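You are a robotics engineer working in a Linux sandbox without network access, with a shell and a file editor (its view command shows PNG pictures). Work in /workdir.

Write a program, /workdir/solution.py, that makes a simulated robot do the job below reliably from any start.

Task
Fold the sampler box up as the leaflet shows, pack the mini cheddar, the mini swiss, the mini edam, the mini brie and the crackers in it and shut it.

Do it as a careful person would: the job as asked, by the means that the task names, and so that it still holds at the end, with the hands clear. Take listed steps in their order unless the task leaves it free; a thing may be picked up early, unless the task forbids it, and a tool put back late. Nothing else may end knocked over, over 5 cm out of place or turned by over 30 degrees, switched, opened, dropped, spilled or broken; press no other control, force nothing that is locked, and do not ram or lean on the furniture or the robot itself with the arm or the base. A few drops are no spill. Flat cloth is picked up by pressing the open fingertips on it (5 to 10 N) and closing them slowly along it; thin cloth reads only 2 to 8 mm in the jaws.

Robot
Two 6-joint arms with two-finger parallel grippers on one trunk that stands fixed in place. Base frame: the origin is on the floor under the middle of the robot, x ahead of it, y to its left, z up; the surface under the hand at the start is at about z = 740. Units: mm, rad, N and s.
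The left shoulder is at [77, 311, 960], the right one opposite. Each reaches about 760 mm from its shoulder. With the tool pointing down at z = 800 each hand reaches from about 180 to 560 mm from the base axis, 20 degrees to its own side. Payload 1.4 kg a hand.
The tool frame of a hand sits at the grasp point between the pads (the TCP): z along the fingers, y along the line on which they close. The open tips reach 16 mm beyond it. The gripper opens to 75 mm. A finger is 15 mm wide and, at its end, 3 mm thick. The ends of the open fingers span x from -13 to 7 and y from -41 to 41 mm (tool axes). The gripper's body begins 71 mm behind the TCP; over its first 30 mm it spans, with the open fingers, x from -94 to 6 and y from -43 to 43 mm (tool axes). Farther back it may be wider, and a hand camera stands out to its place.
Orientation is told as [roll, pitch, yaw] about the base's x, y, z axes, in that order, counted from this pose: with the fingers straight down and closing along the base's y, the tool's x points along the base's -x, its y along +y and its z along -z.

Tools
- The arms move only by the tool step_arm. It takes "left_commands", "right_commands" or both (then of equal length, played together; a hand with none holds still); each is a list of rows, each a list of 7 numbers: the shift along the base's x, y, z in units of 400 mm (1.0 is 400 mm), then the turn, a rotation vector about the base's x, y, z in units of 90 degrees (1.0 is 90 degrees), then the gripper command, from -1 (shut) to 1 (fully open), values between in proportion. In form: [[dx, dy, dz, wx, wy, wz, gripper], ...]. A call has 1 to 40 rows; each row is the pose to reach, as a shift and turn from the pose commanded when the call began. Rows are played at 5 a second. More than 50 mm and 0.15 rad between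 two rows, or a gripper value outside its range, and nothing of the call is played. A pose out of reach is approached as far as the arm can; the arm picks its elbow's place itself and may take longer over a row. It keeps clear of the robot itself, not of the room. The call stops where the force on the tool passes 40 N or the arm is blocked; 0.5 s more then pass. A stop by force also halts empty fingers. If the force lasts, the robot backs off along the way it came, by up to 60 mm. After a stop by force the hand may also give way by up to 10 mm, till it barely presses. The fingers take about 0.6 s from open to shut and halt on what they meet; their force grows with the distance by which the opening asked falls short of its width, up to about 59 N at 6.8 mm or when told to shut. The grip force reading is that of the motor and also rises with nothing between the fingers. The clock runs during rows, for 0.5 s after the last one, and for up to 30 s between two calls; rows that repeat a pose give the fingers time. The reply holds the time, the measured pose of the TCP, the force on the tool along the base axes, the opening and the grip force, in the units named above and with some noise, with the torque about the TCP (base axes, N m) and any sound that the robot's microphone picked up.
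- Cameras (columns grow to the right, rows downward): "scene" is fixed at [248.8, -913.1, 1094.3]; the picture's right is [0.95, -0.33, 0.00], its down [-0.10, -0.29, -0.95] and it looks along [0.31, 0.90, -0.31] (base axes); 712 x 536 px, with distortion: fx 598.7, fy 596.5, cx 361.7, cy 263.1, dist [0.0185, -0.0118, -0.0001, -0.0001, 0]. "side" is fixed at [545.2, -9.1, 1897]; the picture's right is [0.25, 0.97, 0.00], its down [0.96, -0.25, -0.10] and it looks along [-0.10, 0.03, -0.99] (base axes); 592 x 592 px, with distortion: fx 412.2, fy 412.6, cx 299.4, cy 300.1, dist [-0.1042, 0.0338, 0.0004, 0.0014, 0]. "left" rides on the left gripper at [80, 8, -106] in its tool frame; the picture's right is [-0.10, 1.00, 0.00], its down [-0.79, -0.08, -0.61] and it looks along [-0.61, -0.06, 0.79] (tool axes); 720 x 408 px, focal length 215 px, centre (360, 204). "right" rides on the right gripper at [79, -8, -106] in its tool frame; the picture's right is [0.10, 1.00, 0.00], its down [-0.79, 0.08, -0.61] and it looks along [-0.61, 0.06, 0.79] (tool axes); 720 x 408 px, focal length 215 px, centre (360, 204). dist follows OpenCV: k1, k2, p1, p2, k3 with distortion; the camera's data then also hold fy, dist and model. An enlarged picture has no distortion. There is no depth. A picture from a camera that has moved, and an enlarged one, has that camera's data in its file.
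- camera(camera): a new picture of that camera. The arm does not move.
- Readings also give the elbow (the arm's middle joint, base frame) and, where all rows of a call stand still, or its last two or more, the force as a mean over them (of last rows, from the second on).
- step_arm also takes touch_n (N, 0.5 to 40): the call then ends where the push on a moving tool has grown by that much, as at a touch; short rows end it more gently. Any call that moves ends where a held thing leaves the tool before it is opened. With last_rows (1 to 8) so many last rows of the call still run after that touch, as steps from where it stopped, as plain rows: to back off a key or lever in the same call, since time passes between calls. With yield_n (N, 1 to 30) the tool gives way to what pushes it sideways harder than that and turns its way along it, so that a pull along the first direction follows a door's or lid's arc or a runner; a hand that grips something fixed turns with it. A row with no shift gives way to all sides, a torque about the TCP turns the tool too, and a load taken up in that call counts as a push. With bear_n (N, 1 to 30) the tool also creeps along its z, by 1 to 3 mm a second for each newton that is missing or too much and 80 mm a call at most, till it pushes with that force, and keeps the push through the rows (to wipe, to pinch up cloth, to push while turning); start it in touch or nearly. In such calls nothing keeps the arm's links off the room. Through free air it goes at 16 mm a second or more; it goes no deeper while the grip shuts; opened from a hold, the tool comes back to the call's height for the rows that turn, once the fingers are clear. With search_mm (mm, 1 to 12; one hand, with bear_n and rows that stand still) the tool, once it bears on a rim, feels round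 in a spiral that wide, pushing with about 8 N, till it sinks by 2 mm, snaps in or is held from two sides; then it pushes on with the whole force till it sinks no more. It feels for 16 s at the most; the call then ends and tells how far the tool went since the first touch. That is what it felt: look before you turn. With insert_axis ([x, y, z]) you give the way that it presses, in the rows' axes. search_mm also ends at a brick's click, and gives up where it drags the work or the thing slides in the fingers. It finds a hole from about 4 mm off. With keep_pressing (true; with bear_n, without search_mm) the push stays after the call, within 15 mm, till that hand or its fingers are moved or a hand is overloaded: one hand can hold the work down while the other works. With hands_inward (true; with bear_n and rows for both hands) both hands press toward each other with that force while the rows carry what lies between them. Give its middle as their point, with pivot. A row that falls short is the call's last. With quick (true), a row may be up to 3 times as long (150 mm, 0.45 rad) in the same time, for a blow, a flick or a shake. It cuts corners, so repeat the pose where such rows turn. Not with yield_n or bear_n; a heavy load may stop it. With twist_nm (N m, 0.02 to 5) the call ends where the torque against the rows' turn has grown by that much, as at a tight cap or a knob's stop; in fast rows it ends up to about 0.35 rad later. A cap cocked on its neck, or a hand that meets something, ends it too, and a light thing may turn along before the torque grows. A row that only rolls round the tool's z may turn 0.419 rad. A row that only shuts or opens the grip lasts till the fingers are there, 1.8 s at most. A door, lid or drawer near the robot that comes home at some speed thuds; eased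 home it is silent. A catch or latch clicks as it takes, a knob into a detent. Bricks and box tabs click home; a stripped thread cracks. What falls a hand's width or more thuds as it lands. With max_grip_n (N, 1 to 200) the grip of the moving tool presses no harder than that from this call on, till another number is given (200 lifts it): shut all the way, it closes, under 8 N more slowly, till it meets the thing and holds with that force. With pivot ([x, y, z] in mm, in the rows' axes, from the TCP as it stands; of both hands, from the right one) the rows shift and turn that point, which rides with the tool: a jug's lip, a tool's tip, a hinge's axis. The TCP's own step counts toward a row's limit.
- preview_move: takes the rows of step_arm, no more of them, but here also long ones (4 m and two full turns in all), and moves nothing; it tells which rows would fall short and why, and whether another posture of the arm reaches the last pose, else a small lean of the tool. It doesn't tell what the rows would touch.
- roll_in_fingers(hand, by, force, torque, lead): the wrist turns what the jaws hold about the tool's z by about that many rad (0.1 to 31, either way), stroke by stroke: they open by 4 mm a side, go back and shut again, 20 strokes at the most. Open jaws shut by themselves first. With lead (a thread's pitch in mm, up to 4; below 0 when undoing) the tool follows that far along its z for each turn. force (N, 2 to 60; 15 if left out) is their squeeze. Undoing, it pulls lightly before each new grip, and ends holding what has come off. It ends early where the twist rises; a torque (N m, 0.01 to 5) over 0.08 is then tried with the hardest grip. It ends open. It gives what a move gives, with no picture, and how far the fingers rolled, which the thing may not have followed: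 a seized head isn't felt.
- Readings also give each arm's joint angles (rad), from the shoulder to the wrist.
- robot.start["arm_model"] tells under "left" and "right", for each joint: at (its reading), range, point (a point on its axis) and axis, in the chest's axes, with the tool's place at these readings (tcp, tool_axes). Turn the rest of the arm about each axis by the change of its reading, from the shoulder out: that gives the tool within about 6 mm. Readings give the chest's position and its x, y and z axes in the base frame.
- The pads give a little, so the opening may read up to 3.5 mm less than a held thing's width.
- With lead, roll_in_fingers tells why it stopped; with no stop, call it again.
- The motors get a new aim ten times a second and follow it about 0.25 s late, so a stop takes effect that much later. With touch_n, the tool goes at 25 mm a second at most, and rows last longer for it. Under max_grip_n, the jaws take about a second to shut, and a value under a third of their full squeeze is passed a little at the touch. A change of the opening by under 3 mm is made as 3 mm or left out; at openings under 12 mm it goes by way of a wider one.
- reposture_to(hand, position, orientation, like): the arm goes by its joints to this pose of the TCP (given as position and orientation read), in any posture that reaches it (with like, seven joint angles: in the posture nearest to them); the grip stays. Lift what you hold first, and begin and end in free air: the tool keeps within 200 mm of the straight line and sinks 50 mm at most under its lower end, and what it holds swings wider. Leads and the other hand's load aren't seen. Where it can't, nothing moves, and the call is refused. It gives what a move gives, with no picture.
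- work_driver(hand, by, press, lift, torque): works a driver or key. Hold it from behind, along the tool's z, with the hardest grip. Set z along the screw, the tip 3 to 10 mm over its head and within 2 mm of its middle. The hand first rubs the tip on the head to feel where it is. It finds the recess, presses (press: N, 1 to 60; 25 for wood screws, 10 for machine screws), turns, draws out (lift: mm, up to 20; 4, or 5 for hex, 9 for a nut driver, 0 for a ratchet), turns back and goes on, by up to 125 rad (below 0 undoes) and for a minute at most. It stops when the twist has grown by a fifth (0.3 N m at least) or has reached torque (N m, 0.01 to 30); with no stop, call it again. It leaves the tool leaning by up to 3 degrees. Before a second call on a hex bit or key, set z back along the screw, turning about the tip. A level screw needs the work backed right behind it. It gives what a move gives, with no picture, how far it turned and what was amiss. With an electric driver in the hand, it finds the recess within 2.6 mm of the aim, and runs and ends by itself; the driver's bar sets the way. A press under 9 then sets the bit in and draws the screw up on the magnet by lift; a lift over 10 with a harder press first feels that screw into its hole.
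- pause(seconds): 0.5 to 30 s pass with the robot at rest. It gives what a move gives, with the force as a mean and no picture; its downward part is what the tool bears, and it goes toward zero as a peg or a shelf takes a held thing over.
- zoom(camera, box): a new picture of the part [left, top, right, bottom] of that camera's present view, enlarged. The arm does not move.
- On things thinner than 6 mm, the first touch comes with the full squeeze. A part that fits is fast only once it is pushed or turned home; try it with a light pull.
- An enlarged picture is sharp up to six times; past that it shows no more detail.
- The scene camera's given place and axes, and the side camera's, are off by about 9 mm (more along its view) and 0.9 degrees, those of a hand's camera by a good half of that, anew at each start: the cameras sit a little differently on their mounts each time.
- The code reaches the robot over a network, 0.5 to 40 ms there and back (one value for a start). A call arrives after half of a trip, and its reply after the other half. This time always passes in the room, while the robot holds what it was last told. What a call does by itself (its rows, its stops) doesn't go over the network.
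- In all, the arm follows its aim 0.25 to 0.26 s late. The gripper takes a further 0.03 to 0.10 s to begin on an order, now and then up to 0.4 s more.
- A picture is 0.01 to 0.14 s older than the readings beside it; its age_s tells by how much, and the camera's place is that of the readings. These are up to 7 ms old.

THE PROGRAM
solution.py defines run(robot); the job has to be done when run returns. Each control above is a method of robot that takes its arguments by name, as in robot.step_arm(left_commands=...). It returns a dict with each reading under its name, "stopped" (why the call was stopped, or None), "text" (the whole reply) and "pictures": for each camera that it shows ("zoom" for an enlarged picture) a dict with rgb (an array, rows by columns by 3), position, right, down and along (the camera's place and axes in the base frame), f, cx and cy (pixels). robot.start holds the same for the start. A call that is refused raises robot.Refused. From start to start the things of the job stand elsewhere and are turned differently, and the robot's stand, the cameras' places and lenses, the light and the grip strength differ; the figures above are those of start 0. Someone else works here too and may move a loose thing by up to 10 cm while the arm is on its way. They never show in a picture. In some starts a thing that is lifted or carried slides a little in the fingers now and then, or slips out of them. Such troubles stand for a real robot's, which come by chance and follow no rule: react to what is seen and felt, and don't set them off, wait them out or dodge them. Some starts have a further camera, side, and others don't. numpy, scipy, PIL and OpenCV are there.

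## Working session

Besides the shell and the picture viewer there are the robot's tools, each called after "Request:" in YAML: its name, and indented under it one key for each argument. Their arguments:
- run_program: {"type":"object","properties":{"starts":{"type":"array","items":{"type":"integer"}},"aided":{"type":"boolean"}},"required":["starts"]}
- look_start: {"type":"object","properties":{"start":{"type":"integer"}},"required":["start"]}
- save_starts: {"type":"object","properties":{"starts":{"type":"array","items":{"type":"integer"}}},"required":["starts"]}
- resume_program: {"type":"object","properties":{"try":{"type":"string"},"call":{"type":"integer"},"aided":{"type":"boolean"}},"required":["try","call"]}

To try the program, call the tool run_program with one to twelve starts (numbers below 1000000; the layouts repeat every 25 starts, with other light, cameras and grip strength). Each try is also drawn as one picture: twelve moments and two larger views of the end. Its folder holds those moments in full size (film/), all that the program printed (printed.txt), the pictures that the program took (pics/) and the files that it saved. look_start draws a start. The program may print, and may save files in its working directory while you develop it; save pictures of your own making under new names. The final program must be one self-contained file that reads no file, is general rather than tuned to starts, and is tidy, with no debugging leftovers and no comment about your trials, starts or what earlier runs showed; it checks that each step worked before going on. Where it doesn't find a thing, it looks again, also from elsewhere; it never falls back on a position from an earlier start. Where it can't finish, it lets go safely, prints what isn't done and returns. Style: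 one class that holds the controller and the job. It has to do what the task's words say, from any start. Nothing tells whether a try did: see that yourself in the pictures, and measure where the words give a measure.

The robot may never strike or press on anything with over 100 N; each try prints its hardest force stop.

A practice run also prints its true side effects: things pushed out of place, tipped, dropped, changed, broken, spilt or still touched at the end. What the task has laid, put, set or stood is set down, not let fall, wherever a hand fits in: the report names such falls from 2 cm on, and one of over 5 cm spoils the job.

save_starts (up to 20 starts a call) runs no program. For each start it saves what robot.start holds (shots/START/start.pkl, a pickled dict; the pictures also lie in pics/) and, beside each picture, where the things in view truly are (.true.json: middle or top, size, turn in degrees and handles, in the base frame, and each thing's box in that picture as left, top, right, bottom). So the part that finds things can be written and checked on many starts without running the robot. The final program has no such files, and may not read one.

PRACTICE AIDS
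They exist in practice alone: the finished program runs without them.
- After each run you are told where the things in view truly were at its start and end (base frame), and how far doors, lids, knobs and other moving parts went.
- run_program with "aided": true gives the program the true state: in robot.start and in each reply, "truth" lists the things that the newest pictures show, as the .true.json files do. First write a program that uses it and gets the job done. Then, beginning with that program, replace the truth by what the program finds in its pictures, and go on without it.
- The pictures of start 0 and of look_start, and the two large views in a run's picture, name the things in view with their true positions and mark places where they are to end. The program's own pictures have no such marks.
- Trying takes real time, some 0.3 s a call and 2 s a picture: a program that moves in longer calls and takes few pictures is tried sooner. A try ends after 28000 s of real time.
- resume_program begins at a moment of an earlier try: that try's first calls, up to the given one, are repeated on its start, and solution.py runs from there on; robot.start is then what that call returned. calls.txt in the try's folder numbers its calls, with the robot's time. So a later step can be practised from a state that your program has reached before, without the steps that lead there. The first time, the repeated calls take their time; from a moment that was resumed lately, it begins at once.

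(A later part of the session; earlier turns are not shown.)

View /workdir/dev/e.png

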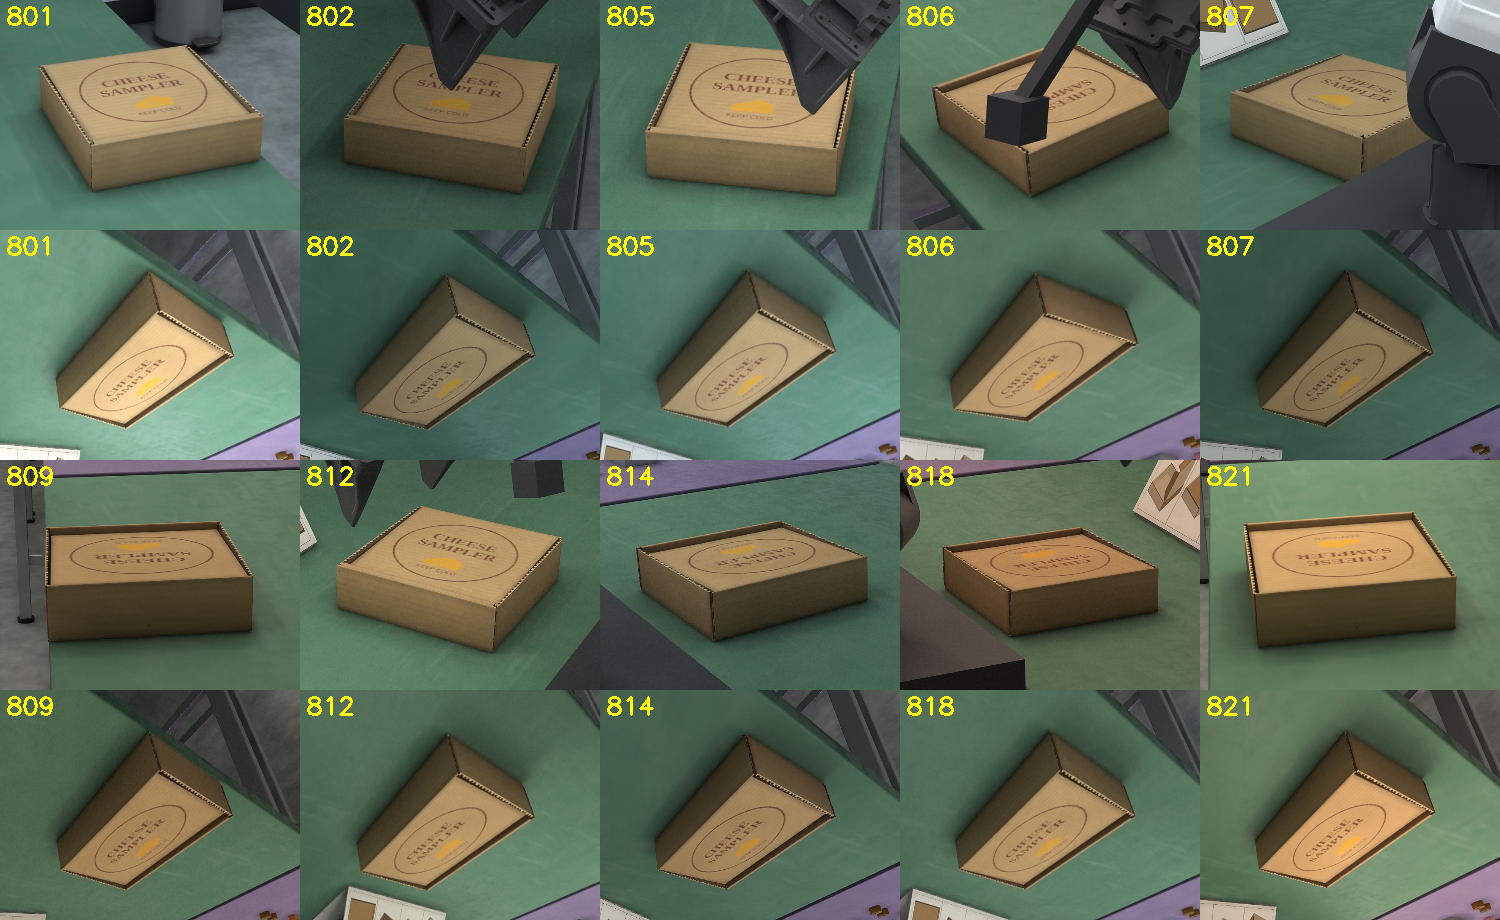

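View /workdir/dev/m.png

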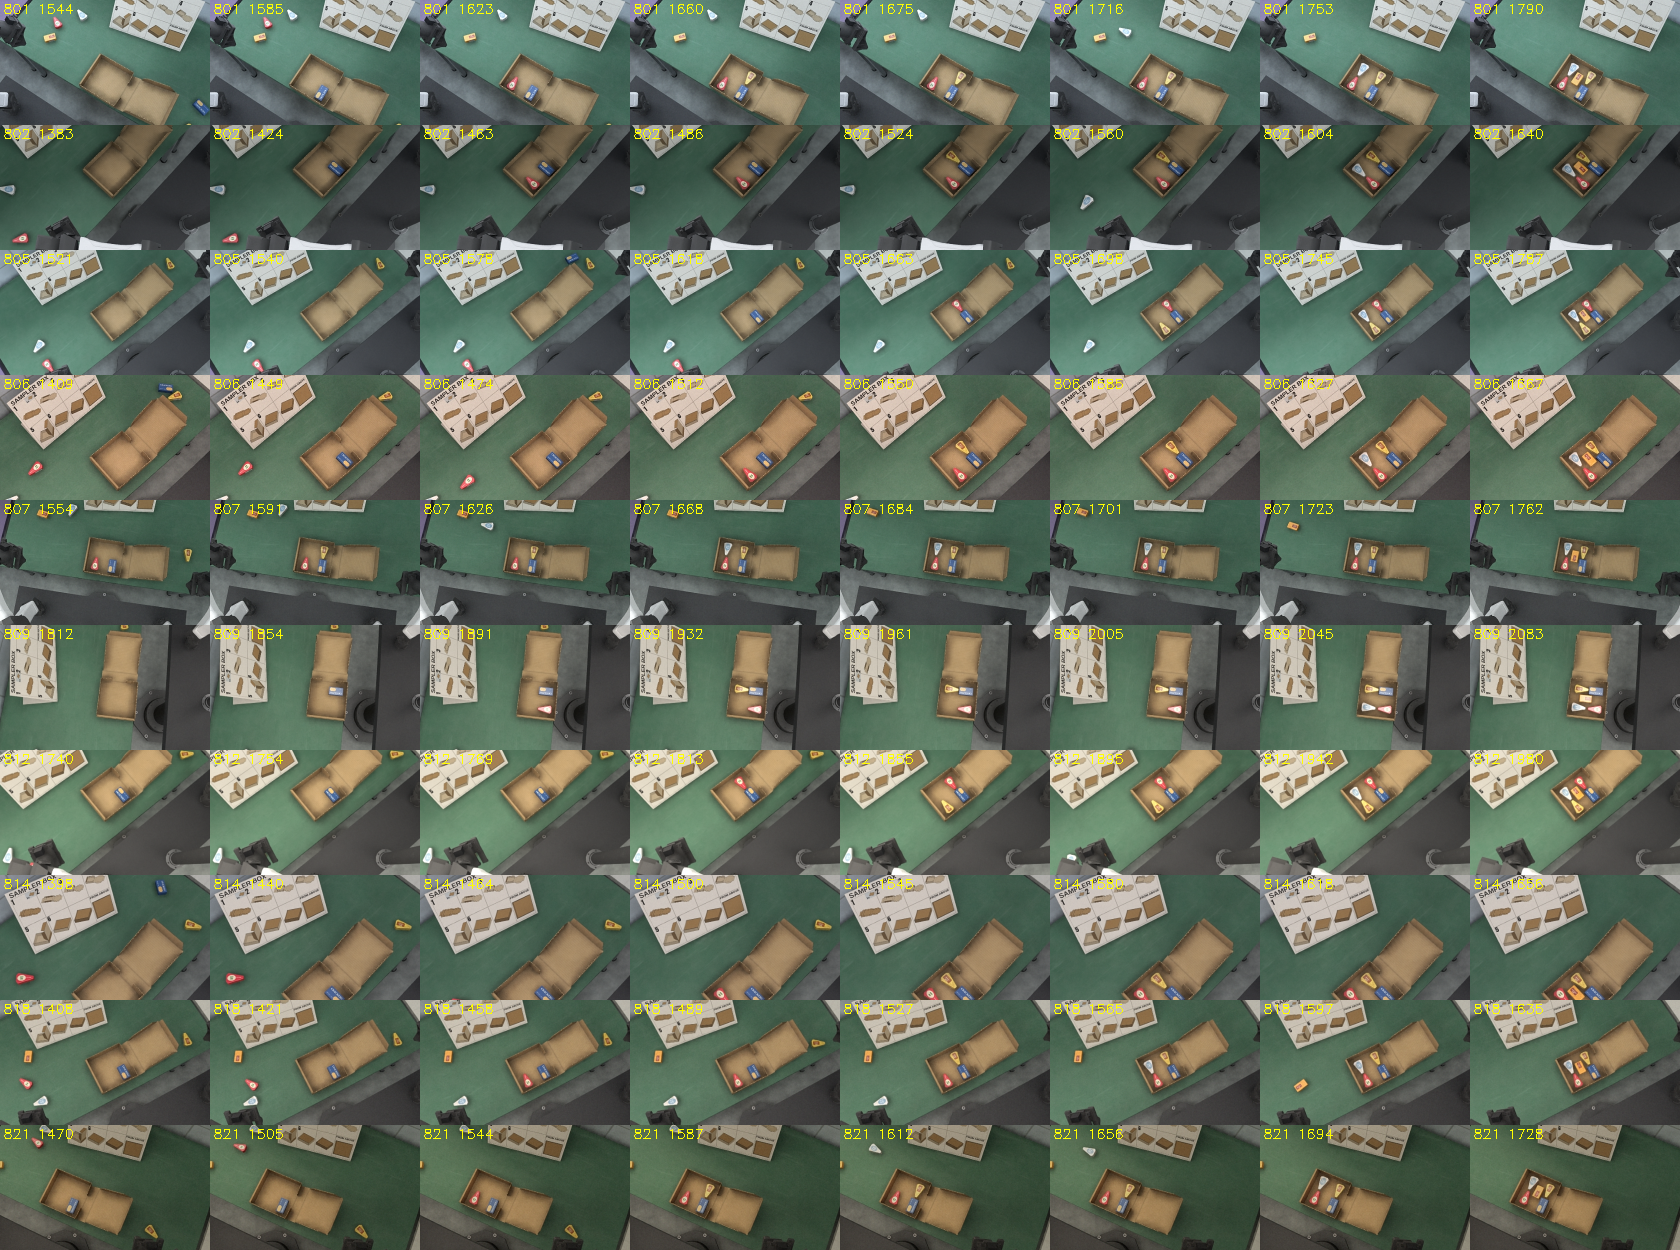

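```bash
cd /workdir; cmp solution.py runs/136_start801/solution.py && echo "identical to the tested file"; grep -nE '^(class |import |from |def run)' solution.py; grep -nE 'open\(|pickle|imwrite|truth|/workdir|print\(' solution.py
```

```text
identical to the tested file
7:import re
8:from contextlib import suppress
9:from copy import copy
10:from functools import partial
11:from itertools import combinations, islice, product
12:from types import SimpleNamespace
14:import cv2
15:import numpy as np
16:from scipy.optimize import least_squares
17:from scipy.spatial import ConvexHull
18:from scipy.spatial.transform import Rotation
28:class Setback(Exception):
32:class Moved(Setback):
36:class Stuck(Exception):
84:def running_turns(R):
995:class SamplerBoxJob:
2567:def run(robot):
2552:            print("Not done:", reason)
2555:            print("Not seen in the box:", ", ".join(missing))
```

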